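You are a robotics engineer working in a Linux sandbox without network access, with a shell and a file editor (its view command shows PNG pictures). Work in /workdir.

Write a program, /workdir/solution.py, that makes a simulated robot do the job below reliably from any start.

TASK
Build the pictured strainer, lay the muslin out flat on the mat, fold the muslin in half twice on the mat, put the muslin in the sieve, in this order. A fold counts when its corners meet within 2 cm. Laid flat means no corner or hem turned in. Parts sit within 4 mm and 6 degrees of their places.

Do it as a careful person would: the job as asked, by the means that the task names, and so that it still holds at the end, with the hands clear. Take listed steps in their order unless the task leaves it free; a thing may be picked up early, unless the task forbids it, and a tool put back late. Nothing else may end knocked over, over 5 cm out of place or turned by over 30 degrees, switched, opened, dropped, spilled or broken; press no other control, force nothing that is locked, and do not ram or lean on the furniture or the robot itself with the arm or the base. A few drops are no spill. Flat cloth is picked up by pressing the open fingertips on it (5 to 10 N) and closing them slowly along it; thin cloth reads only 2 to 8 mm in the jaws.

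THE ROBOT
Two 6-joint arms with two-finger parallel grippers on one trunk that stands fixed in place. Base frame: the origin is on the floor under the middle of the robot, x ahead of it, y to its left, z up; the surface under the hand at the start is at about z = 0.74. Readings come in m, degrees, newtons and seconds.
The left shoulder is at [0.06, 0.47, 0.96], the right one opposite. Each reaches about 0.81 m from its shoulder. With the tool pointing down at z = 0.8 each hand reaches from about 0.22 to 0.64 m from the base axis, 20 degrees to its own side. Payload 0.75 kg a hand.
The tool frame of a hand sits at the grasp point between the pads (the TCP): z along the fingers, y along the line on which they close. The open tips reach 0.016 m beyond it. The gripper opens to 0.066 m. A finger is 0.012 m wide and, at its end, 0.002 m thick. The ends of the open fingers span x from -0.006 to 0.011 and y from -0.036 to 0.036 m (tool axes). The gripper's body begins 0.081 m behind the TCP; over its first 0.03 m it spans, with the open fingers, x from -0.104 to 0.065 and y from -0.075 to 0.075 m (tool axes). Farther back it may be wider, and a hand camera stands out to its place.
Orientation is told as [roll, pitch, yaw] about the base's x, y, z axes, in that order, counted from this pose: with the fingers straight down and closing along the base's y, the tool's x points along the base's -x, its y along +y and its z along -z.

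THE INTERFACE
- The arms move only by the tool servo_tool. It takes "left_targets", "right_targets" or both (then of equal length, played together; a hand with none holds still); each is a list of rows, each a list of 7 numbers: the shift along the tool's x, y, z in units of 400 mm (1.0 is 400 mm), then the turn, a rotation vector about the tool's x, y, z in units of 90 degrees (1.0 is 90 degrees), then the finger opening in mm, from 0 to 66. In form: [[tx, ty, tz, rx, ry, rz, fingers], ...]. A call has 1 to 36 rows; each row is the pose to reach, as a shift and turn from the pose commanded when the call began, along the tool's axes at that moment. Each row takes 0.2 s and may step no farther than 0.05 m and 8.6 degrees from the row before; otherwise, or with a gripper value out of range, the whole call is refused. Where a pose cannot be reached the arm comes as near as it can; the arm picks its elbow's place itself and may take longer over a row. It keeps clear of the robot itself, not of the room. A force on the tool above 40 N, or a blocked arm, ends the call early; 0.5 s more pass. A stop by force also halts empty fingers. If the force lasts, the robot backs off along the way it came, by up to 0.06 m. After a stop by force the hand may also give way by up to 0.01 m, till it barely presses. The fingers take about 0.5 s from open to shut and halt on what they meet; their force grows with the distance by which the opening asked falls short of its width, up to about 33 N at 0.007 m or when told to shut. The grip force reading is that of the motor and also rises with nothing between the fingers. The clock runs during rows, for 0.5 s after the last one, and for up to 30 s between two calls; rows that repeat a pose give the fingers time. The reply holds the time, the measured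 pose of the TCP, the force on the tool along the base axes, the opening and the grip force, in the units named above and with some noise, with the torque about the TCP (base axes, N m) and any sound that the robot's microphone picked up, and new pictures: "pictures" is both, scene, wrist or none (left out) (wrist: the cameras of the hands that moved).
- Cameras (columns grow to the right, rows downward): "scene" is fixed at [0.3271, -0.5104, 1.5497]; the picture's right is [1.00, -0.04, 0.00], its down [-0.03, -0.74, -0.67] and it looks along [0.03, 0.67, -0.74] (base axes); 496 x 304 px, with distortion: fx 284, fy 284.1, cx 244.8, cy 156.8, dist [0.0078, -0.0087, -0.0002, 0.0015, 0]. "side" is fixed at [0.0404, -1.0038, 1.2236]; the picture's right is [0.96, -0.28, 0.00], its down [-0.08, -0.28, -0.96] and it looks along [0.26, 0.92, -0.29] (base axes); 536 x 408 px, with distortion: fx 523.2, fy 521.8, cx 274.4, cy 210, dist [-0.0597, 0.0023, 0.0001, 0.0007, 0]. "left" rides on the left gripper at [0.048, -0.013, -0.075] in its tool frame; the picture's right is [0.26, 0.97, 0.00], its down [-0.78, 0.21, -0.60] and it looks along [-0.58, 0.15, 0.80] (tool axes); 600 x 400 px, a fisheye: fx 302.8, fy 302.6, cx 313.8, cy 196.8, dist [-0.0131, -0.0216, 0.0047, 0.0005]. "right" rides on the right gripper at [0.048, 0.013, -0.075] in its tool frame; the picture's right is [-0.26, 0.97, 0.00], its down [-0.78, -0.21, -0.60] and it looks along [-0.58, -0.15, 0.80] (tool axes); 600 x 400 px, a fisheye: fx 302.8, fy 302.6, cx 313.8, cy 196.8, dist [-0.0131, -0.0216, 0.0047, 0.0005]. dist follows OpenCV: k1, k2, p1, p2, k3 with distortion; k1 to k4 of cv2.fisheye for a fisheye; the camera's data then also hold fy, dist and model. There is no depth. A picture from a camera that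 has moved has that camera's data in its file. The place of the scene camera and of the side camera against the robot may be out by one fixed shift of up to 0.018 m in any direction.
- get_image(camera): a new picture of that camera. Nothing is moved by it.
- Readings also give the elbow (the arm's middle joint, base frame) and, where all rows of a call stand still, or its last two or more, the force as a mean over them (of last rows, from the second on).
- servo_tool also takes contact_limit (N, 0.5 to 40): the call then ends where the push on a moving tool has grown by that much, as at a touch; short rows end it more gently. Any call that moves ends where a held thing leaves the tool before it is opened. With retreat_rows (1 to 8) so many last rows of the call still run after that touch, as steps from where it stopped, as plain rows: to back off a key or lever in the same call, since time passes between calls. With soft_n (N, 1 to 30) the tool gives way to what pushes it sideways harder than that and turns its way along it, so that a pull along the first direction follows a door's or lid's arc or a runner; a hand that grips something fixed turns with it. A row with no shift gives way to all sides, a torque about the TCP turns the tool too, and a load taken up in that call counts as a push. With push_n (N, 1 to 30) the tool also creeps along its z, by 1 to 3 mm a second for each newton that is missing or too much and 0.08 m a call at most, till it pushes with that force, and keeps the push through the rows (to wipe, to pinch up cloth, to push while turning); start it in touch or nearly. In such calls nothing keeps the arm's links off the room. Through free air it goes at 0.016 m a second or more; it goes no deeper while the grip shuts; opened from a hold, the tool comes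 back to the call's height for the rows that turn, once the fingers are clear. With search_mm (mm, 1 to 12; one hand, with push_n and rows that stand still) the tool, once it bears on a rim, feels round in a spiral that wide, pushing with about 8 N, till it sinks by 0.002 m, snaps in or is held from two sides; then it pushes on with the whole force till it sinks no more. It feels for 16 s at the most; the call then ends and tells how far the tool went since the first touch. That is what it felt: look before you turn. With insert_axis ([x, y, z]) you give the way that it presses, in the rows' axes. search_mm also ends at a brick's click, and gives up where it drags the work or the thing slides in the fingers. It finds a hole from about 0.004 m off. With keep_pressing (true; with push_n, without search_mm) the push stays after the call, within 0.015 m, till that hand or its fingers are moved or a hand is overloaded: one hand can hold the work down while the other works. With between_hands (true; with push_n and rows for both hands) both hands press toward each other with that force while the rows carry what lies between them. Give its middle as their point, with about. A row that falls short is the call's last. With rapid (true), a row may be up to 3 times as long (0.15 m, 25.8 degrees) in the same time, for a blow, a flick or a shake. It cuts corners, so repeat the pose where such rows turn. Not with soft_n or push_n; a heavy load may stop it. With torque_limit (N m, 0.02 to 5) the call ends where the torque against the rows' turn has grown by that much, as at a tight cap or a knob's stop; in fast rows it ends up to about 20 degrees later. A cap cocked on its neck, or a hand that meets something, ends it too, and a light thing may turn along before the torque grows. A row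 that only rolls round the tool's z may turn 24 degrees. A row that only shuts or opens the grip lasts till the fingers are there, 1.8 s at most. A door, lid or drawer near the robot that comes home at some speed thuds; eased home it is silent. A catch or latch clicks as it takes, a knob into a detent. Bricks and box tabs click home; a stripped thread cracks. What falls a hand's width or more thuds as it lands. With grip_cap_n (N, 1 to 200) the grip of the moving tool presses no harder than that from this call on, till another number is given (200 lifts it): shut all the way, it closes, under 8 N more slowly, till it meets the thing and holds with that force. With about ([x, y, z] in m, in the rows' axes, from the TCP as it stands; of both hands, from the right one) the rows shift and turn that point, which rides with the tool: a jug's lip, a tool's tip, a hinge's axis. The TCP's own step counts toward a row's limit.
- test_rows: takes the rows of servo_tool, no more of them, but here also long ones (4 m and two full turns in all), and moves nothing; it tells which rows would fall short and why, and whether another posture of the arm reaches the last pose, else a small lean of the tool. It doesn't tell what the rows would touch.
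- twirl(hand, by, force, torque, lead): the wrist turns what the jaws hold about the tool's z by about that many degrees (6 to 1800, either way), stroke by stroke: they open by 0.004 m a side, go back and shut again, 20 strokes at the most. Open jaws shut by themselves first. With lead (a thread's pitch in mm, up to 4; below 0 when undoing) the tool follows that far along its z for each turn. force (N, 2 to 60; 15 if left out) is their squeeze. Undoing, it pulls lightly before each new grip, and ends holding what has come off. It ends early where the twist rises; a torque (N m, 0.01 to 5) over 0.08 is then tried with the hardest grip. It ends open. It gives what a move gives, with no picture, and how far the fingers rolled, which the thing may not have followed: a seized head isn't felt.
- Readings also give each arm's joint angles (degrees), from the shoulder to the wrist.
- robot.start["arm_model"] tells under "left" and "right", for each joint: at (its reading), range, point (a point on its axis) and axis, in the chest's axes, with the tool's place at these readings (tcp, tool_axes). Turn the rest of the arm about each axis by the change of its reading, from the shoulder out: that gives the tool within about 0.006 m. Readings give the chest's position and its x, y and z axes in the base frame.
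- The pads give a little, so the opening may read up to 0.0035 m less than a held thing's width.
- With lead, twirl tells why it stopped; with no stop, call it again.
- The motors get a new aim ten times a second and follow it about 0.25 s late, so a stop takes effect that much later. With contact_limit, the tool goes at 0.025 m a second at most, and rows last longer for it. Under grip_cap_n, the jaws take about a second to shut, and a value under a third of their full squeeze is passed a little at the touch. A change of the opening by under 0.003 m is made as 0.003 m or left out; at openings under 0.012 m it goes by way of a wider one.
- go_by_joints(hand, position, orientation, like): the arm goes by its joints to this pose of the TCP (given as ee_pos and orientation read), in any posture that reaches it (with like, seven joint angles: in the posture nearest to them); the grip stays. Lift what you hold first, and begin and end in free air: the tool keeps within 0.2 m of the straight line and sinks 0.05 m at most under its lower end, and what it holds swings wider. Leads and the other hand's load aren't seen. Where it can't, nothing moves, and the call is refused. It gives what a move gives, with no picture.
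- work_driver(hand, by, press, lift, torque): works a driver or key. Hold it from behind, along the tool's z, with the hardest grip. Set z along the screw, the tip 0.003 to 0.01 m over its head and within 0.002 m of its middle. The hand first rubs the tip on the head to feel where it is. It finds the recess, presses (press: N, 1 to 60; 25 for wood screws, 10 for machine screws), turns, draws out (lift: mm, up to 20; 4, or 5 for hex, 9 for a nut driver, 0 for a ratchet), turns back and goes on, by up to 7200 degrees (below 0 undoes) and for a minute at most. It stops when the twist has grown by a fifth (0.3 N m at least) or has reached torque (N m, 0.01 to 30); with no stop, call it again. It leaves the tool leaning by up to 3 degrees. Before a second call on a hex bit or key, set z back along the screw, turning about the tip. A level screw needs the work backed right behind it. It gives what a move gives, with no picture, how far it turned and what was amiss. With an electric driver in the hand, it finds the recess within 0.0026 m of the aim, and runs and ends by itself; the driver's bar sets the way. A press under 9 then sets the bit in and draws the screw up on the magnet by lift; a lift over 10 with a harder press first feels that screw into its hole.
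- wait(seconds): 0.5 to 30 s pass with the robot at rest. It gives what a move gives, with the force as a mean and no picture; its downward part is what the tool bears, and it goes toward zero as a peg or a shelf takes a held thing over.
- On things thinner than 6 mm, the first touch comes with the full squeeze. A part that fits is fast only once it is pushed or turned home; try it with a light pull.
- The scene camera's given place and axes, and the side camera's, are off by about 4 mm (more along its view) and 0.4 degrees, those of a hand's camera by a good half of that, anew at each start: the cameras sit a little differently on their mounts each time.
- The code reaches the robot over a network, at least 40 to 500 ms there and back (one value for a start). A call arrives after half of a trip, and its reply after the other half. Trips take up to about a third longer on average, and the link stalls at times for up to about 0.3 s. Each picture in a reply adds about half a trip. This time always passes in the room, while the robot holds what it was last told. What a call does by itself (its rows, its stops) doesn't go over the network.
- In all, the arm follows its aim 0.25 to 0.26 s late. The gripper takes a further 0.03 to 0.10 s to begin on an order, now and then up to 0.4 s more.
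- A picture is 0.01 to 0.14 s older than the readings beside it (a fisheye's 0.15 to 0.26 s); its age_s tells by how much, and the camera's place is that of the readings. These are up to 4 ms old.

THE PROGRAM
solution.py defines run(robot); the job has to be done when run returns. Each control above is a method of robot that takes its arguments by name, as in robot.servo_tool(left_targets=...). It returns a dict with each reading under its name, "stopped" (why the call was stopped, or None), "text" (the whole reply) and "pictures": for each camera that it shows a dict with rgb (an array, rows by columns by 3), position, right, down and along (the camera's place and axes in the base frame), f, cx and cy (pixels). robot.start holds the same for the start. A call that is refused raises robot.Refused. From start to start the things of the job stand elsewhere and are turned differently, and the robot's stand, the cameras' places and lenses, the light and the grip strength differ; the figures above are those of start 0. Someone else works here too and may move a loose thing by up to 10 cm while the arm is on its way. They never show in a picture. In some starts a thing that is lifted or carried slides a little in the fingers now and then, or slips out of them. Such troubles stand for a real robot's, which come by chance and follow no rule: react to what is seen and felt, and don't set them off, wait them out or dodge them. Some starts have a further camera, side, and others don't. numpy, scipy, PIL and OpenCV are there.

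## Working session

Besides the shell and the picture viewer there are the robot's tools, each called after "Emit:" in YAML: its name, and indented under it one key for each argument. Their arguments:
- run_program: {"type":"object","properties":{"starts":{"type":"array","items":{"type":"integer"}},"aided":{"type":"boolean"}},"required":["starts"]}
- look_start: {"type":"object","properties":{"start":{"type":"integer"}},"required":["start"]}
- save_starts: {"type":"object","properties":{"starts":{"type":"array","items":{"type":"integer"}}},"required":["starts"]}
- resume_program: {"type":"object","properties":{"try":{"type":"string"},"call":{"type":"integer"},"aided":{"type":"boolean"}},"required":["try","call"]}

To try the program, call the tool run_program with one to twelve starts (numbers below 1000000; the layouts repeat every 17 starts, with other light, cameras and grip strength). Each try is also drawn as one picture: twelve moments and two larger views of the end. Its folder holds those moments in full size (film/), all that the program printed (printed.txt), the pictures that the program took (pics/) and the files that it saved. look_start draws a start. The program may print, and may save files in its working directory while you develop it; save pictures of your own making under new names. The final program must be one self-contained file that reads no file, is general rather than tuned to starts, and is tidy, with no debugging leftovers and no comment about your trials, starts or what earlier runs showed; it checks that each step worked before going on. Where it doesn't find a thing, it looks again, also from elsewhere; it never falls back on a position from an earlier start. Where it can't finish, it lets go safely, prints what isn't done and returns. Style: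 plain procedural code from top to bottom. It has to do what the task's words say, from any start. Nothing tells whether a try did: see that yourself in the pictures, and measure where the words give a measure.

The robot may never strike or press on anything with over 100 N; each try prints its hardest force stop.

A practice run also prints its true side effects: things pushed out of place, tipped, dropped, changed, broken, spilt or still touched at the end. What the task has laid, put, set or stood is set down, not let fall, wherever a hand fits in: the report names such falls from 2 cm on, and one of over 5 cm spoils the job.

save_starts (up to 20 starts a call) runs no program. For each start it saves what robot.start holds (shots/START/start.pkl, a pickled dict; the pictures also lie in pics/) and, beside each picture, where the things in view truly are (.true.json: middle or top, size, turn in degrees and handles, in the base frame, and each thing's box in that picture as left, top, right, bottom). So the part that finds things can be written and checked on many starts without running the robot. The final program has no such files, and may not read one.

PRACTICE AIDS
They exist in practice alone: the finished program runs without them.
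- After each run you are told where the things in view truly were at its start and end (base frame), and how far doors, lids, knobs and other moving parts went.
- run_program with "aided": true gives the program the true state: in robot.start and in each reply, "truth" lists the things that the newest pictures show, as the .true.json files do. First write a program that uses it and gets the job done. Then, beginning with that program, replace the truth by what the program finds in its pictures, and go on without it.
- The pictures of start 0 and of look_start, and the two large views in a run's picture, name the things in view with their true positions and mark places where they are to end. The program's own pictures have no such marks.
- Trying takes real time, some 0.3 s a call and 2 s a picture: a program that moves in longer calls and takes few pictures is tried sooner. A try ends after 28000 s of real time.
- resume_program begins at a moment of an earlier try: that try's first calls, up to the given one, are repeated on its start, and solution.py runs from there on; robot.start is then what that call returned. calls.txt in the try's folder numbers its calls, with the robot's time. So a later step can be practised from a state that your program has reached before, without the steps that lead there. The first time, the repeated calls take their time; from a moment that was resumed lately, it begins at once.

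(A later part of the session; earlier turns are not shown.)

```bash
cd /workdir && cat t22.py f3.py src/80_main.py mk devc.py
```

```text
SWEEPS = ()
def begin_fold(w, n, way, extra):
    c = w["true_corners"].copy(); o = np.argsort(c @ way); w["_n"], w["_way"], w["_c0"] = n, way, c
    if n == 1:
        print("SIDE", extra); w["_up"], w["_low"] = (sorted(p, key=lambda i: -c[i, 1]) for p in (o[2:], o[:2]))
        print("F0 upper z", (c[w["_up"], 2] * 1e3 - 744).round(), "lower z", (c[w["_low"], 2] * 1e3 - 744).round(), "hems", np.linalg.norm(c[w["_up"][0]] - c[w["_up"][1]]).round(3), np.linalg.norm(c[w["_low"][0]] - c[w["_low"][1]]).round(3))
    else:
        w["_goal"] = extra; pairs_state(w, "before")
def pairs_state(w, tag):
    c = w["true_corners"]; way = w["_way"]; I = lambda v: "%4.0f%4.0f%3.0f" % tuple(v * 1e3); flat = lambda p: p * [1, 1, 0] + UP * .744
    up, low = w["_up"], w["_low"]
    if w["_n"] == 1:
        ac = np.cross(UP, way); ac *= np.sign(ac[1])
        print("F1 %-9s" % tag, " | ".join(I(np.array([way, s * ac, UP]) @ (c[u] - flat(c[l]))) + " lz%3.0f" % (c[l, 2] * 1e3 - 744) for u, l, s in zip(up, low, (1, -1))), "| lower", c[low, :2].tolist(), "%.3f" % np.linalg.norm(c[low[0]] - c[low[1]]))
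    else:
        r = int(way[1] < 0); ac = np.cross(UP, way); F = np.array([way, ac * np.sign(ac @ w["open_side"]), UP]); o = flat(c[low[r]])
        d = np.linalg.norm(c[:, None] - c[None], axis=2).max(); d2 = np.linalg.norm(c[:, None, :2] - c[None, :, :2], axis=2).max()
        print("F2 %-9s L2%s | U2%s | U1%s | L1%s | spread %.0f planar %.0f" % (tag, I(F @ (c[low[r]] - w["_goal"])), I(F @ (c[up[r]] - o)), I(F @ (c[up[1 - r]] - o)), I(F @ (c[low[1 - r]] - o)), d * 1e3, d2 * 1e3))
_cloth_state = cloth_state
def cloth_state(w, tag=""):
    c = _cloth_state(w, tag)
    if w.get("_n"): pairs_state(w, tag)
    return c
def corner_map(w, view, end, pts):
    N = 180; g = np.stack(np.meshgrid(np.linspace(.045, -.045, N), np.linspace(-.045, .045, N), indexing="ij"), -1)
    P = end["corner"] + g[..., :1] * end["way"] + g[..., 1:] * end["aside"]; v = dict(view, camera=camera_pose(w, view))
    uv = pixels(v, P.reshape(-1, 3)).reshape(N, N, 2).astype(np.float32); im = cv2.remap(v["rgb"], uv[..., 0], uv[..., 1], cv2.INTER_CUBIC).astype(float)
    im = np.ascontiguousarray((255 * np.clip(im / np.percentile(im[..., 0], 97), 0, 1.03) ** 2.5 / 1.1).astype(np.uint8))
    U = lambda p: (int(((p - end["corner"]) @ end["aside"] + .045) * 2000), int((.045 - (p - end["corner"]) @ end["way"]) * 2000))
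    cv2.drawMarker(im, (90, 90), (0, 200, 0), cv2.MARKER_CROSS, 9); cv2.circle(im, U(end["corner"] + outer_corner(end, pts)), 3, (255, 0, 0), 1)
    for t in truth(w, "muslin"):
        for i, p in enumerate(t["own_corners"]): cv2.drawMarker(im, U(np.array(p)), (255, 0, 255) if i in w["_up"] else (0, 90, 255), cv2.MARKER_TILTED_CROSS, 7)
    cv2.putText(im, "%d %s F%d" % (len(_LOG), view["hand"][0], w["_n"]), (3, 12), 0, .4, (255, 255, 0), 1); _SHOTS.append(im)
    cv2.imwrite("corners.png", np.hstack(_SHOTS)[..., ::-1])
class Late(Exception): pass
_search = search_cloth
def search_cloth(w):
    c = _search(w); checkpoint(w, "seen"); w["_last"] = c
    if _NOW["t"] > w["_until"]: raise Late()
    return c
def loosely(cloth, n):
    s = np.sort(side_lengths(four_sides(cloth)[0])); return np.abs(s - (.12, .12, .24 / n, .24 / n)).max() < .04
def into_sieve(w, cloth):
    if w["_built"]: recheck(w, "sieve")
    else:
        sv = w["true_sieve"]; assume(w, "sieve", upright(*sv["centre"][:2], sv["centre"][2] + .017, rad(sv["yaw"])))
    for style in (CORNER_SCOOP, (-.008, .05, .05, .006)):
        done = put_in_sieve(w, cloth, style); print("SIEVE", done); cloth_state(w, "end")
        if done: break
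        cloth = search_cloth(w)
    view_of(w, place_of(w, "sieve")[:3, 3], .5, .25); cloth_state(w, "end")
def flatten(w, limit):
    w["_until"] = _NOW["t"] + limit; w["_n"] = 0
    try: cloth = lay_flat(w, search_cloth(w)); print("FLAT")
    except Late:
        cloth = w["_last"]; print("LATE")
        if cloth["share"] < .95: return
    w["_until"] = 1e9; return cloth
def run(robot):
    global BACK, LOWER, END_INSET, SWEEPS, END_SCOOP, RELEASE
    w = aided_start(robot); w["_built"] = False; v = w["var"]
    cloth = flatten(w, 400)
    if cloth is None: return
    for _ in range(2):
        if cloth["share"] > .9:
            w["ends"] = None; print("FOLD1", fold_first(w, cloth)); cloth = search_cloth(w)
    print("FOLD1", has_folds(cloth, 1))
    if not w["ends"] or not loosely(cloth, 1): return
    END_INSET = (.045, .032)[v % 2]; END_SCOOP = ((-.008, .024, .024, .0033), (-.008, .018, .018, .0033))[v // 2 % 2]
    SWEEPS = (END_INSET, .012); BACK, LOWER = ((.6, .002), (0., 0.), (.3, .003))[v % 3]; print("VAR2", END_INSET, END_SCOOP, BACK, LOWER)
    print("FOLD2", fold_second(w, cloth)); cloth = search_cloth(w); print("FOLD2", has_folds(cloth, 2))
    if loosely(cloth, 2) and "open_end" in w: into_sieve(w, cloth)
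from fake import *
import sys
G['print']=lambda *a,**k:None
exec(open('f2.py').read().split('for k in map')[0].split("G['print']=lambda *a,**k:None")[1])
for k in map(int,sys.argv[1].split(',')):
    F=Fake(k,POLY);w=F.w;m=F.T['mat'][0];b=F.T['strainer base'][0]
    assume(w,'mat',upright(*m['centre'][:2],.744,wrap(np.radians(m['yaw']),np.pi/2)))
    w['blocks']['strainer']=(upright(*b['centre'][:2],.868,np.radians(b['yaw'])),.122,.096);w['blocks']['sieve']=(upright(*b['centre'][:2],.892,np.radians(b['yaw'])),.088,.088)
    r=''
    for d in ((0,0),(.02,.015),(-.02,-.01)):
      for side in (1,-1):
        L=lay_frame(w);P=apply(L,np.array([[-.12,.12,0],[-.12,-.12,0],[.12,-.12,0],[.12,.12,0]])+[*d,0]);p=plan_first_fold(w,outline(P),side)
        r+=' | %+d '%side+('      -     ' if p is None else '%4.0f %3.0f %3.0f'%(np.degrees(bearing(side*p[2])),1e3*np.linalg.norm(tip_of(p[0]['left']['held'])-tip_of(p[0]['right']['held'])),max(np.degrees(tilt_of(T@pose(DOWN))) for h in HANDS for T in p[1][h])))
    print('%2d'%k,r)


# ---------------------------------------------------------------- the job

def touch_mat(w, hands):
    frame = lay_frame(w)
    feel_height(w, {hand: hold_pose(w, hand, apply(frame, [-0.03, SIDES[hand] * 0.1, 0.0]), yaw_of(frame)) for hand in hands}, MAT_TOP)


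def turn_to_mat(w):
    """Calibrate both arms on the mat, by sight and by touch."""
    for name in ["dish", "can", *POSTS]:
        w["blocks"].pop(name, None)
    w["cloth_limit"] = footprint("base", place_of(w, "base"))[:, 1].min()
    recheck(w, "mat", 0.36)
    middle = place_of(w, "mat")[:3, 3]
    for turn, distance, least in ((1.0, 0.33, 0.55), (-1.75, 0.4, 0.42)):
        poses = {hand: watch_pose(w, hand, middle, SIDES[hand] * turn, distance, least) for hand in HANDS}
        for view in watch(w, {hand: T for hand, T in poses.items() if T is not None}):
            observe(w, view, "mat", mat_shape)
    touch_mat(w, HANDS)
#!/bin/bash
cat src/[1-8]*.py devc.py "$@" dev.py > solution.py && python3 -c "import ast;ast.parse(open('solution.py').read())"

LAYOUT = {(0.409, 0.009): 0, (0.404, 0.049): 1, (0.41, 0.046): 2, (0.428, 0.028): 3, (0.417, 0.051): 4, (0.396, 0.011): 5, (0.397, 0.057): 6, (0.42, 0.081): 7, (0.381, 0.051): 8, (0.424, 0.059): 9, (0.388, 0.019): 10, (0.423, 0.035): 11, (0.439, 0.06): 12, (0.403, 0.031): 13, (0.408, 0.027): 14, (0.409, 0.026): 15, (0.433, 0.051): 16}
rad = np.radians
def truth(w, name):
    return [t for t in w["reply"].get("truth", []) if t["name"] == name and "centre" in t]
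MAT_SHAPE = lambda e: silhouette(rectangle(.15, .15, 0, BLUER, .01), .004, e)
def cloth_state(w, tag=""):
    for t in truth(w, "muslin"):
        c = np.array(t["own_corners"]); w["true_corners"] = c; w["open"] = t.get("lies_open")
        print("  cloth", tag, t["own_corners"], t.get("lies_open"), t.get("top_z"), np.linalg.norm(c - np.roll(c, -1, 0), axis=1).round(3))
        return c
    print("  cloth", tag, "not in view"); return w["true_corners"]

def show_map(w, views, cloth, tr=(), box=(.18, .7, -.36, .26)):
    col = np.zeros(MAP_XY.shape[:2] + (3,)); n = np.zeros(MAP_XY.shape[:2])
    for v in views:
        c, s = overhead(v, .745); col += c * s[..., None]; n += s
    im = np.ascontiguousarray((col / np.maximum(n, 1)[..., None]).clip(0, 255).astype(np.uint8))
    P = lambda p: tuple(np.round((np.asarray(p[:2]) - MAP_START) / CELL).astype(int)[::-1].tolist())
    if cloth:
        for p in cloth['outline']: cv2.circle(im, P(p), 0, (255, 0, 0))
        for j in jutting_points(cloth):
            cv2.line(im, P(j['point']), P(j['point'] + .02 * heading(j['inward'])), (0, 160, 0), 1); cv2.circle(im, P(j['point']), int(2 + 6 * j['likeness']), (0, 160, 0), 1)
    for t in tr:
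        if t['name'] == 'muslin':
            for c in t['own_corners']: cv2.drawMarker(im, P(c), (255, 0, 255), cv2.MARKER_TILTED_CROSS, 7)
    w["_map"] = (im, P, box, "%.2f" % cloth['share'] if cloth else '-')
def save_map(w, marks=(), text=""):
    im, P, box, t = w.pop("_map"); im = im.copy()
    for p in marks: cv2.line(im, P(p[0]), P(p[1]), (0, 0, 255), 5)
    a, b = P([box[0], box[2]]), P([box[1], box[3]])
    im = np.ascontiguousarray(im[a[1]:b[1], a[0]:b[0]][::-1, ::-1]); cv2.putText(im, "%d: %s %s" % (len(_LOG), t, text), (4, 18), 0, .55, (255, 0, 0), 2)
    cv2.imwrite("map_%03d.png" % len(_LOG), im[..., ::-1])
_find_cloth = find_cloth
def find_cloth(w, views):
    c = _find_cloth(w, views); show_map(w, views, c, w["reply"].get("truth", [])); return c
_pinch = pinch
def pinch(w, grasps):
    if "_map" in w: save_map(w, [[apply(g["pose"], TIP + [0, s * opening_for(g) / 2000, 0]) for s in (-1, 1)] for g in grasps.values()])
    r = _pinch(w, grasps); cloth_state(w, "pinched"); return r
def checkpoint(w, tag):
    print("checkpoint", tag); _pickle.dump({k: v for k, v in w.items() if k not in ("robot", "reply", "_map", "last_fit")}, open("ck_%03d.pkl" % len(_LOG), "wb"))
def aided_start(robot):
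    w = new_world(robot); w["chance"] = np.random.default_rng(int(robot.start["left_ee_pos"][0] * 1e4)); w["true_corners"] = None
    mat, base = truth(w, "mat")[0], truth(w, "strainer base")[0]; sv = [t for t in truth(w, "sieve") if t["centre"][2] > .75][0]; w["var"] = LAYOUT[tuple(mat["centre"][:2])]
    for hand in HANDS: reset_aim(w, hand)
    assume(w, "mat", upright(*mat["centre"][:2], .744, wrap(rad(mat["yaw"]), np.pi / 2)), .0004, .0004, .005)
    w["blocks"]["strainer"] = (upright(*base["centre"][:2], .868, rad(base["yaw"])), .122, .096)
    w["blocks"]["sieve"] = (upright(*base["centre"][:2], .892, rad(base["yaw"])), .088, .088)
    m = place_of(w, "mat")[:3, 3]; w["cloth_limit"] = base["centre"][1] - .125
    for v in watch(w, {h: watch_pose(w, h, m, SIDES[h] * 1.0, .33, .55) for h in HANDS}): observe(w, v, "mat", mat_shape)
    for v in watch(w, {h: watch_pose(w, h, m, -SIDES[h] * 1.75, .4, .42) for h in HANDS}): observe(w, v, "mat", mat_shape)
    feel_height(w, {h: hold_pose(w, h, apply(lay_frame(w), [-.03, SIDES[h] * .1, 0]), yaw_of(lay_frame(w))) for h in HANDS}, MAT_TOP)
    w["held_at"] = []; w["missed_at"] = []; w["true_sieve"] = sv
    return w

def resumed(robot, path):
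    w = _pickle.load(open("/workdir/runs/" + path, "rb")); w["robot"] = robot; take_readings(w, robot.start)
    for h in HANDS: reset_aim(w, h)
    return w
_SHOTS = []
def snap(w, hand, point, tag, size=70, view=None):
    v = view or look(w, hand); u = pixels(v, np.array(point))
    im = cv2.resize(cv2.getRectSubPix(v["rgb"], (2 * size, 2 * size), tuple(map(float, u))), (220, 220), interpolation=cv2.INTER_CUBIC)
    im = np.ascontiguousarray((255 * (im[::-1, ::-1] / 255.) ** 1.5).astype(np.uint8)); cv2.putText(im, tag, (3, 14), 0, .5, (255, 0, 0), 1); _SHOTS.append(im)
    M = np.zeros((220 * ((len(_SHOTS) + 7) // 8), 1760, 3), np.uint8)
    for k, i in enumerate(_SHOTS): M[k // 8 * 220:k // 8 * 220 + 220, k % 8 * 220:k % 8 * 220 + 220] = i
    cv2.imwrite("snaps.png", M[..., ::-1])

def variant():
    import os
    for k in range(99):
        try: os.close(os.open("/workdir/lock/%d" % k, os.O_CREAT | os.O_EXCL)); print("variant", k, _time.time()); return k
        except FileExistsError: pass

def see(w, target):
    cloth = look_at_cloth(w, target); cloth_state(w, "seen %.2f" % cloth["share"])
    corners, miss = four_sides(cloth); gaps = corner_gaps(cloth)[1]
    print("quad", miss, side_lengths(corners), "gaps", (gaps * 1e3).round())
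    return cloth, corners, miss, gaps

TRUE_NAME = {"base": "strainer base", "dish": "drip dish", "can": "catch can", "hopper": "tin hopper", "sieve": "sieve", "mat": "mat", **dict.fromkeys(POSTS, "strainer post")}
def part_state(w, name, tag, held=None):
    T = tool(w, "left") @ held if held is not None else place_of(w, name); th = THINGS[name]
    c = apply(T, [0, 0, (th["above"] - th["below"]) / 2]); b = truth(w, "strainer base"); ts = truth(w, TRUE_NAME[name])
    if not ts: print("  true", name, tag, "not in view"); return
    t = min(ts, key=lambda t: np.linalg.norm(t["centre"] - c))
    if b: w["true_base"] = b[0]
    b = w["true_base"]; B = upright(*b["centre"][:2], .756, rad(b["yaw"])); own = place_of(w, "base"); own = upright(*own[:3, 3], yaw_of(B) + wrap(yaw_of(own) - yaw_of(B), np.pi))
    print("  true", name, tag, "in base", (apply(inv(B), t["centre"]) * 1e3).round(1), "yaw", wrap(rad(t["yaw"] - b["yaw"]), th["period"] or 7).round(3), "tilt", t.get("tilt"), "believed", (apply(inv(own), c) * 1e3).round(1), "tilt", np.degrees(np.arccos(min(T[2, 2], 1))).round(1), "base", b["centre"], b["yaw"])
```

```bash
cd /workdir && cat src/20_arm.py src/40_space.py
```

```text
# ---------------------------------------------------------------- arms

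JOINTS = [0, 1, 3, 4, 5, 6]
OPEN = 66.0
STIFFNESS = np.degrees([4.2, 4.2, 3.8, 2.2, 2.2, 2.2])


def chain(arm, q):
    """The tool's pose at the joint angles q, and its Jacobian."""
    T, points, axes = np.eye(4), [], []
    for axis, point, turn in zip(arm["axes"], arm["points"], q - arm["at"]):
        points.append(apply(T, point))
        axes.append(T[:3, :3] @ axis)
        R = rot(axis * turn)
        T = T @ pose(R, point - R @ point)
    T = T @ arm["tool"]
    return T, np.c_[np.cross(axes, T[:3, 3] - np.array(points)), axes].T


def solve_joints(arm, T, q):
    """Joint angles near q that put the tool at T, or None."""
    for _ in range(40):
        now, J = chain(arm, q)
        miss = np.r_[T[:3, 3] - now[:3, 3], rotvec(T[:3, :3] @ now[:3, :3].T)]
        if np.abs(miss).max() < 2e-6:
            return q
        step = np.linalg.solve(J.T @ J + 1e-7 * np.eye(6), J.T @ miss)
        q = q + step * min(1.0, 0.3 / np.abs(step).max())
        q[2] = max(q[2], np.radians(13.0))
    return None


def fresh_joints(arm, T):
    """Joint angles for T with the elbow up and the wrist bent down, or None."""
    side = SIDES[arm["hand"]]
    way = bearing(apply(T, [0, 0, -0.2]) - arm["points"][1])
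    roll = wrap(np.arctan2(-T[0, 1], T[1, 1]) - way)
    return solve_joints(arm, T, np.array([-side * way, 0.3, 1.3, 0.0, 1.3, side * roll]))


def reachable(arm, T):
    q = fresh_joints(arm, T)
    return (q is not None and q[2] > np.radians(30.0) and q[4] > np.radians(15.0)
            and bool(np.all((q > arm["range"][:, 0] + 0.1) & (q < arm["range"][:, 1] - 0.1))))


def within_reach(arm, T):
    """T, drawn toward the shoulder if the arm is too short for it."""
    span = apply(T, [0, 0, -0.2]) - arm["points"][1]
    return shifted(T, -unit(span) * max(np.linalg.norm(span) - 0.598, 0.0))


def new_arm(start, hand):
    model, chest = start["arm_model"][hand], np.array(start["chest position"])
    axes = rot(rotvec(np.array(model["tool_axes"]).T @ DOWN)) @ DOWN
    return {"hand": hand, "at": np.radians(model["at"])[JOINTS], "range": np.radians(model["range"])[JOINTS],
            "axes": unit(np.array(model["axis"])[JOINTS]), "points": np.array(model["point"])[JOINTS] + chest,
            "tool": pose(axes, np.array(model["tcp"]) + chest),
            "trim": np.zeros((2, 6)), "load": 0.0, "grip": OPEN, "lost_aim": True}


def take_readings(w, reply):
    w["reply"] = reply
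    for hand in HANDS:
        arm = w[hand]
        roll, pitch, yaw = np.radians(reply[hand + "_orientation"])
        arm["read"] = pose(tool_axes(yaw, pitch, roll), reply[hand + "_ee_pos"])
        coarse = np.radians(reply[hand + "_joint angles"])[JOINTS]
        fine = solve_joints(arm, arm["read"], coarse)
        arm["q"] = fine if fine is not None and np.abs(fine - coarse).max() < 0.02 else coarse
        arm["opening"] = reply[hand + "_opening"]
        arm["force"] = np.array(reply.get(hand + "_mean force", reply[hand + "_wrist_force"]))


def arm_errors(w, hand, state=None):
    """What the filter holds of an arm: its joints' errors, its camera mount's error, and its height error."""
    own = (w["state"] if state is None else state)[13 * HANDS.index(hand):]
    return own[:6], own[6:12], own[12]


def tool(w, hand, q=None, state=None):
    """Where the tool truly is at these joint readings."""
    joints, _, height = arm_errors(w, hand, state)
    return raised(chain(w[hand], (w[hand]["q"] if q is None else q) + joints)[0], height)


def readings_for(w, hand, T, near):
    """The joint readings at which the tool truly is at T."""
    joints, _, height = arm_errors(w, hand)
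    q = solve_joints(w[hand], within_reach(w[hand], raised(T, -height)), near + joints)
    if q is None:
        raise GiveUp("the %s arm cannot reach %s" % (hand, np.round(T[:3, 3], 2)))
    return q - joints


def reset_aim(w, hand):
    """Stay in place by an absolute command, after which the arm's aim is known again."""
    arm = w[hand]
    q = arm["q"] - softness(arm, arm["q"])[0]
    aim = chain(arm, q)[0]
    R = aim[:3, :3] @ DOWN
    angles = np.degrees([np.arctan2(R[2, 1], R[2, 2]), -np.arcsin(R[2, 0]), np.arctan2(R[1, 0], R[0, 0])])
    try:
        take_readings(w, w["robot"].go_by_joints(hand=hand, position=aim[:3, 3].tolist(), orientation=angles.tolist(),
                                                 like=np.insert(np.degrees(q), 2, 0.0).tolist()))
    except w["robot"].Refused:
        return
    arm["aim"], arm["lost_aim"] = aim, False


def regain_aims(w, hands):
    for hand in hands:
        if w[hand]["lost_aim"]:
            reset_aim(w, hand)


def play(w, aims, grips, **options):
    """Send each hand's list of aims and openings; tell whether they all ran."""
    count = len(next(iter(aims.values())))
    for first in range(0, count, 36):
        rows = {}
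        for hand in aims:
            steps = [to6(inv(w[hand]["aim"]) @ T) for T in aims[hand][first:first + 36]]
            rows[hand + "_targets"] = [[*map(float, v[:3] / 0.4), *map(float, v[3:] / (np.pi / 2)), float(g)]
                                       for v, g in zip(steps, grips[hand][first:])]
        shown = options.get("pictures", "none") if first + 36 >= count else "none"
        reply = w["robot"].servo_tool(**rows, **{**options, "pictures": shown})
        take_readings(w, reply)
        for hand in aims:
            arm = w[hand]
            arm["aim"], arm["grip"] = aims[hand][:first + 36][-1], grips[hand][:first + 36][-1]
            if reply["stopped"] or "push_n" in options or hand + " hand out of reach" in reply["text"]:
                arm["aim"], arm["lost_aim"] = arm["read"], True
            if reply["stopped"]:
                arm["grip"] = grips[hand][0]
        if reply["stopped"]:
            return False
    return True


def split_turn(arm, T):
    """A tool's lean as a rotation vector, and its yaw counted from the way that the arm reaches out."""
    lean = lean_of(-T[:3, 2])
    R, way = rot(-lean) @ T[:3, :3], bearing(apply(T, [0, 0, -0.2]) - arm["points"][1])
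    return np.r_[lean[:2], way + wrap(np.arctan2(-R[0, 1], R[1, 1]) - way)]


def turn_between(arm, A, B):
    return np.linalg.norm(split_turn(arm, B) - split_turn(arm, A))


def swung(arm, A, B, share):
    """A pose on the way from A to B, turning the way round that the wrist allows."""
    turn = split_turn(arm, A) * (1 - share) + split_turn(arm, B) * share
    return pose(rot([turn[0], turn[1], 0.0]) @ tool_axes(turn[2]), A[:3, 3] + (B[:3, 3] - A[:3, 3]) * share)


def lay_path(w, starts, goals, step):
    """Cut the straight lines through each hand's goals into rows, the same number for all hands."""
    paths = {hand: [starts[hand]] for hand in goals}
    for leg in range(len(next(iter(goals.values())))):
        ends = {hand: (paths[hand][-1], goals[hand][leg]) for hand in goals}
        count = max(max(np.linalg.norm(B[:3, 3] - A[:3, 3]) / step, turn_between(w[hand], A, B) / min(0.125, step * 6))
                    for hand, (A, B) in ends.items())
        count = max(int(np.ceil(count)), 1)
        for hand, (A, B) in ends.items():
            paths[hand] += [swung(w[hand], A, B, k / count) for k in range(1, count + 1)]
    for path in paths.values():
        path.insert(-1, between(path[-2], path[-1], 0.7))
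    return paths


def softness(arm, q):
    """How far each joint sags under gravity, and how far it trails its aim because of friction."""
    shoulder, elbow, wrist = -chain(arm, q)[1][2, [1, 2, 4]]
    torque = 19.1 * shoulder - 7.6 * elbow - 7.2 * wrist + arm["load"] * shoulder
    sag = np.array([0.0, 0.1 + 0.19 * torque, 0.25, 0.0, 0.05, 0.0])
    drag = np.array([0.12, 0.48 + 0.096 * abs(torque), 0.46, 0.08, 0.26, 0.11])
    return np.radians(sag), np.radians(drag)


def lead_friction(w, hand, path, force):
    """Aims that make the joints follow the path in spite of their friction, and the ways they turn last."""
    arm = w[hand]
    q, slack, way, angles, ways = arm["q"], arm["q"], np.zeros(6), [], []
    for T in path:
        q = readings_for(w, hand, T, q)
        moving = np.abs(q - slack) > 0.001
        way = np.where(moving, np.sign(q - slack), way)
        slack = np.where(moving, q - way * 0.001, slack)
        angles.append(q)
        ways.append(way)
    ways[0] = ways[1]
    aims = []
    for q, turning in zip(angles + [angles[-1]] * 2, ways + [way, 0 * way]):
        sag, drag = softness(arm, q)
        trim = arm["trim"].mean(0) + turning * (arm["trim"][1] - arm["trim"][0]) / 2
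        push = force @ chain(arm, q)[1][:3] / STIFFNESS
        aims.append(chain(arm, q - sag + turning * drag + trim + push)[0])
    return aims, angles[-1], way


def pressing_aim(arm, q, force):
    """The aim that makes the tool, when it rests on something at the joint readings q, bear down with this force."""
    sag, drag = softness(arm, q)
    torques = -force * chain(arm, q)[1][2]
    return chain(arm, q - sag + torques / STIFFNESS + 0.5 * drag * (np.arange(6) == 1))[0]


def within_row_limits(w, aims):
    """Put in extra rows wherever a step is too long for one."""
    out = {hand: [w[hand]["aim"]] for hand in aims}
    for row in range(len(next(iter(aims.values())))):
        sizes = [to6(inv(out[hand][-1]) @ aims[hand][row]) for hand in aims]
        count = 1 + int(max(max(np.linalg.norm(v[:3]) / 0.048, np.linalg.norm(v[3:]) / 0.145) for v in sizes))
        for hand in aims:
            last = out[hand][-1]
            out[hand] += [between(last, aims[hand][row], k / count) for k in range(1, count + 1)]
    return {hand: rows[1:] for hand, rows in out.items()}


def move_hands(w, goals, step=0.035, grip=None, learn=False, forces=None, **options):
    """Move the tools along straight lines through their goals; tell whether the move ran to its end.

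    `grip` is one opening, or each hand's openings in the last rows; `forces` is what each hand exerts on the way."""
    paths = lay_path(w, {hand: tool(w, hand) for hand in goals}, goals, step)
    plans = {hand: lead_friction(w, hand, paths[hand], forces[hand] if forces else np.zeros(3)) for hand in goals}
    aims = within_row_limits(w, {hand: plans[hand][0] for hand in goals})
    lasts = grip if isinstance(grip, dict) else {hand: [w[hand]["grip"] if grip is None else grip] for hand in goals}
    grips = {hand: ([lasts[hand][0]] * len(aims[hand]) + lasts[hand])[-len(aims[hand]):] for hand in goals}
    done = play(w, aims, grips, **options)
    for hand, (_, wanted, way) in plans.items():
        arm = w[hand]
        if done and learn and not arm["lost_aim"]:
            limit = 0.6 * softness(arm, wanted)[1] + 0.001
            arm["trim"] = np.clip(arm["trim"] + 0.5 * (wanted - arm["q"]) * np.array([way < 0, way > 0]), -limit, limit)
    return done


def move(w, hand, *goals, **options):
    return move_hands(w, {hand: list(goals)}, **options)


def miss_of(w, hand, goal, point=(0, 0, 0)):
    """How far a point that rides with the tool is from its goal."""
    return apply(tool(w, hand), point) - apply(goal, point)


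def settle(w, hand, goal, tolerance=0.001, point=(0, 0, 0), tries=4, **options):
    """Creep to the goal in free air until the readings agree with it."""
    for _ in range(tries):
        miss = miss_of(w, hand, goal, point)
        if np.linalg.norm(miss * [1, 1, 0.5]) < tolerance:
            return True
        move(w, hand, goal, step=0.008, learn=True, **options)
    return False


def set_grips(w, hands, opening, **options):
    """Change the opening while the arms stand still."""
    return play(w, {hand: [w[hand]["aim"]] * 2 for hand in hands}, dict.fromkeys(hands, [opening] * 2), **options)


# ---------------------------------------------------------------- room to move

TIP = np.array([0.002, 0.0, 0.015])
HAND_BALLS = np.array([[0.003, 0, -0.015, 0.016], [0.003, -0.02, -0.05, 0.024], [0.003, 0.02, -0.05, 0.024],
                       [0, -0.052, -0.088, 0.028], [0, 0, -0.088, 0.03], [0, 0.052, -0.088, 0.028],
                       [0.045, 0, -0.086, 0.024], [-0.05, 0, -0.13, 0.026], [-0.092, 0, -0.122, 0.03],
                       [0, 0, -0.13, 0.042], [0, 0, -0.17, 0.04], [0, 0, -0.2, 0.04]])
PLATFORM = (upright(-0.122, 0.0, 0.84), 0.3, 0.6)


def at_tip(R, point):
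    """The tool's pose with these axes and its fingertips at the point."""
    return pose(R, np.asarray(point, float) - R @ TIP)


def tip_of(T):
    return apply(T, TIP)


def outward(w, hand, point):
    return bearing(np.asarray(point) - w[hand]["points"][1])


def arm_balls(w, hand, T):
    """Balls (x, y, z, radius) that cover the hand at T and its forearm."""
    shoulder, wrist = w[hand]["points"][1], apply(T, [0, 0, -0.2])
    span = wrist - shoulder
    rise = np.sqrt(max(0.303 ** 2 - span @ span / 4, 0.0))
    elbow = shoulder + span / 2 + rise * unit(UP - unit(span) * unit(span)[2])
    forearm = wrist + np.linspace(0.15, 1.0, 6)[:, None] * (elbow - wrist)
    return np.vstack([np.c_[apply(T, HAND_BALLS[:, :3]), HAND_BALLS[:, 3]], np.c_[forearm, np.full(6, 0.045)]])


def room_left(balls, blocks):
    """The least gap between the balls and upright blocks, each given as (pose of its top, half length, half width)."""
    gaps = [balls[3:, 2] - balls[3:, 3] - TABLE]
    for top, half_x, half_y in [*blocks, PLATFORM]:
        local = apply(inv(top), balls[:, :3])
        beyond = np.c_[np.abs(local[:, :2]) - [half_x, half_y], local[:, 2]]
        gaps.append(np.linalg.norm(np.maximum(beyond, 0), axis=1) - balls[:, 3])
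    return min(gap.min() for gap in gaps)


def gap_between(a, b):
    return (np.linalg.norm(a[:, None, :3] - b[None, :, :3], axis=2) - a[:, None, 3] - b[None, :, 3]).min()


def fits(w, hand, T, margin=0.012):
    """Whether the arm can hold the tool at T with joints to spare, clear of what stands on the table."""
    if np.linalg.norm(apply(T, [0, 0, -0.2]) - w[hand]["points"][1]) > 0.585:
        return False
    return room_left(arm_balls(w, hand, T), w["blocks"].values()) > margin and reachable(w[hand], T)


def hold_pose(w, hand, point, yaw, pitch=0.0, margin=0.012):
    """The pose that fits with the fingertips at the point, leaning least from this yaw and pitch; or None."""
    way = outward(w, hand, point)
    for lean in np.radians(np.arange(0, 66, 5)):
        for turn in (0.0, np.pi, 0.8, -0.8, 2.3, -2.3) if 0 < lean < 0.55 else (0.0,):
            T = at_tip(rot(heading(way + turn - np.pi / 2) * lean) @ tool_axes(yaw, pitch), point)
            if fits(w, hand, T, margin):
                return T
    return None


def watch_pose(w, hand, target, turn, distance, least=0.0, ahead=0.3):
    """A pose that fits, from which the hand's camera looks down on the target as steeply as it can."""
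    way = outward(w, hand, target)
    in_tool = w[hand]["mount"][:3, 3] + distance * np.array([-np.sin(ahead), 0.0, np.cos(ahead)])
    for lean in np.arange(least, 1.1, 0.07):
        R = rot(heading(way - np.pi / 2) * lean) @ tool_axes(way + turn, ahead)
        T = pose(R, np.asarray(target, float) - R @ in_tool)
        if fits(w, hand, T, 0.03):
            return T
    return None


def park(w, hand):
    return pose(tool_axes(-SIDES[hand] * 1.3, -0.2), [0.32, SIDES[hand] * 0.33, 1.05])


def clearance(w, poses):
    """The least gap that the hands, at these poses or where they are, leave to each other and to what stands there."""
    balls = [arm_balls(w, hand, poses[hand] if hand in poses else tool(w, hand)) for hand in HANDS]
    return min(gap_between(*balls), *(room_left(own, w["blocks"].values()) for own in balls))


def tightest(w, starts, route):
    paths, still = lay_path(w, starts, route, 0.04), {hand: tool(w, hand) for hand in HANDS}
    return min(clearance(w, {**still, **dict(zip(paths, poses))}) for poses in zip(*paths.values()))


def travel(w, goals, then=None, **options):
    """Take the hands to their goals through free air, by a detour if the straight way is too tight."""
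    regain_aims(w, goals)
    starts = {hand: tool(w, hand) for hand in goals}
    enough, routes = min(0.02, clearance(w, goals) - 0.002, clearance(w, starts) - 0.002), []
    for aside, up in ((0, 0), (0.04, 0), (0, 0.06), (0.08, 0), (0.06, 0.08), (0.12, 0.04), (0, 0.16), (0.12, 0.16)):
        route = {hand: [shifted(T, [0, SIDES[hand] * aside, up]) for T in (starts[hand], goal) if aside or up] + [goal]
                 for hand, goal in goals.items()}
        routes.append((tightest(w, starts, route), route))
        if routes[-1][0] >= enough:
            break
    route = max(routes, key=lambda pair: pair[0])[1]
    if max(r[0] for r in routes) < enough: print("TIGHT", max(r[0] for r in routes))  # DEV
    return move_hands(w, {hand: route[hand] + (then[hand] if then else []) for hand in goals}, **{"step": 0.042, **options})


def learn_touch(w, hand, height, doubt=0.0007):
    """Update the filter with the fingertips being at this height."""
    def tip_height(state):
        return tip_of(tool(w, hand, state=state))[2]

    J = np.array([tip_height(w["state"] + 1e-6 * d) - tip_height(w["state"]) for d in np.eye(len(w["state"]))]) / 1e-6
    gain = w["doubt"] @ J / (J @ w["doubt"] @ J + doubt ** 2)
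    print("touch", hand, (tip_height(w["state"]) - height) * 1e3, np.sqrt(J @ w["doubt"] @ J) * 1e3)  # DEV
    w["state"] = w["state"] + gain * (height - tip_height(w["state"]))
    w["doubt"] = w["doubt"] - np.outer(gain, J @ w["doubt"])


def press(w, force, openings):
    """Bear down with this force where the tools are, while each hand's fingers take its openings."""
    aims = within_row_limits(w, {hand: [pressing_aim(w[hand], w[hand]["q"], force)] * len(own) for hand, own in openings.items()})
    return play(w, aims, {hand: [own[0]] * (len(aims[hand]) - len(own)) + own for hand, own in openings.items()})


def watch(w, poses):
    """Go to these poses with open fingers and take a view from each."""
    if not travel(w, poses, grip=OPEN, pictures="wrist"):
        rise(w, poses, 0.06)
        travel(w, poses, grip=OPEN, pictures="wrist")
    pictures = w["reply"]["pictures"]
    return [make_view(w, hand, pictures[hand]) if hand in pictures else look(w, hand) for hand in poses]


def rise(w, hands, height, **options):
    return move_hands(w, {hand: [raised(tool(w, hand), height)] for hand in hands}, **options)


def touch_down(w, poses):
    """Lower the tools to these poses, and on by small steps until something holds them back."""
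    goals = {hand: raised(T, -0.003) for hand, T in poses.items()}
    for _ in range(8):
        move_hands(w, {hand: [T] for hand, T in goals.items()}, step=0.005)
        print("down", *[(h, round(miss_of(w, h, T, TIP)[2] * 1e3, 1), w[h]["force"][2]) for h, T in goals.items()])  # DEV
        goals = {hand: raised(T, -0.004) for hand, T in goals.items() if miss_of(w, hand, T, TIP)[2] < 0.002}
        if not goals:
            break


def feel_height(w, spots, height):
    """Touch a bare surface of known height with the shut fingertips, to learn where these are."""
    travel(w, {hand: raised(T, 0.07) for hand, T in spots.items()}, {hand: [raised(T, 0.018)] for hand, T in spots.items()},
           grip=0.0, learn=True)
    touch_down(w, {hand: raised(T, 0.009) for hand, T in spots.items()})
    press(w, 6.0, dict.fromkeys(spots, [0.0] * 2))
    for hand in spots:
        learn_touch(w, hand, height)
    rise(w, spots, 0.07)
```

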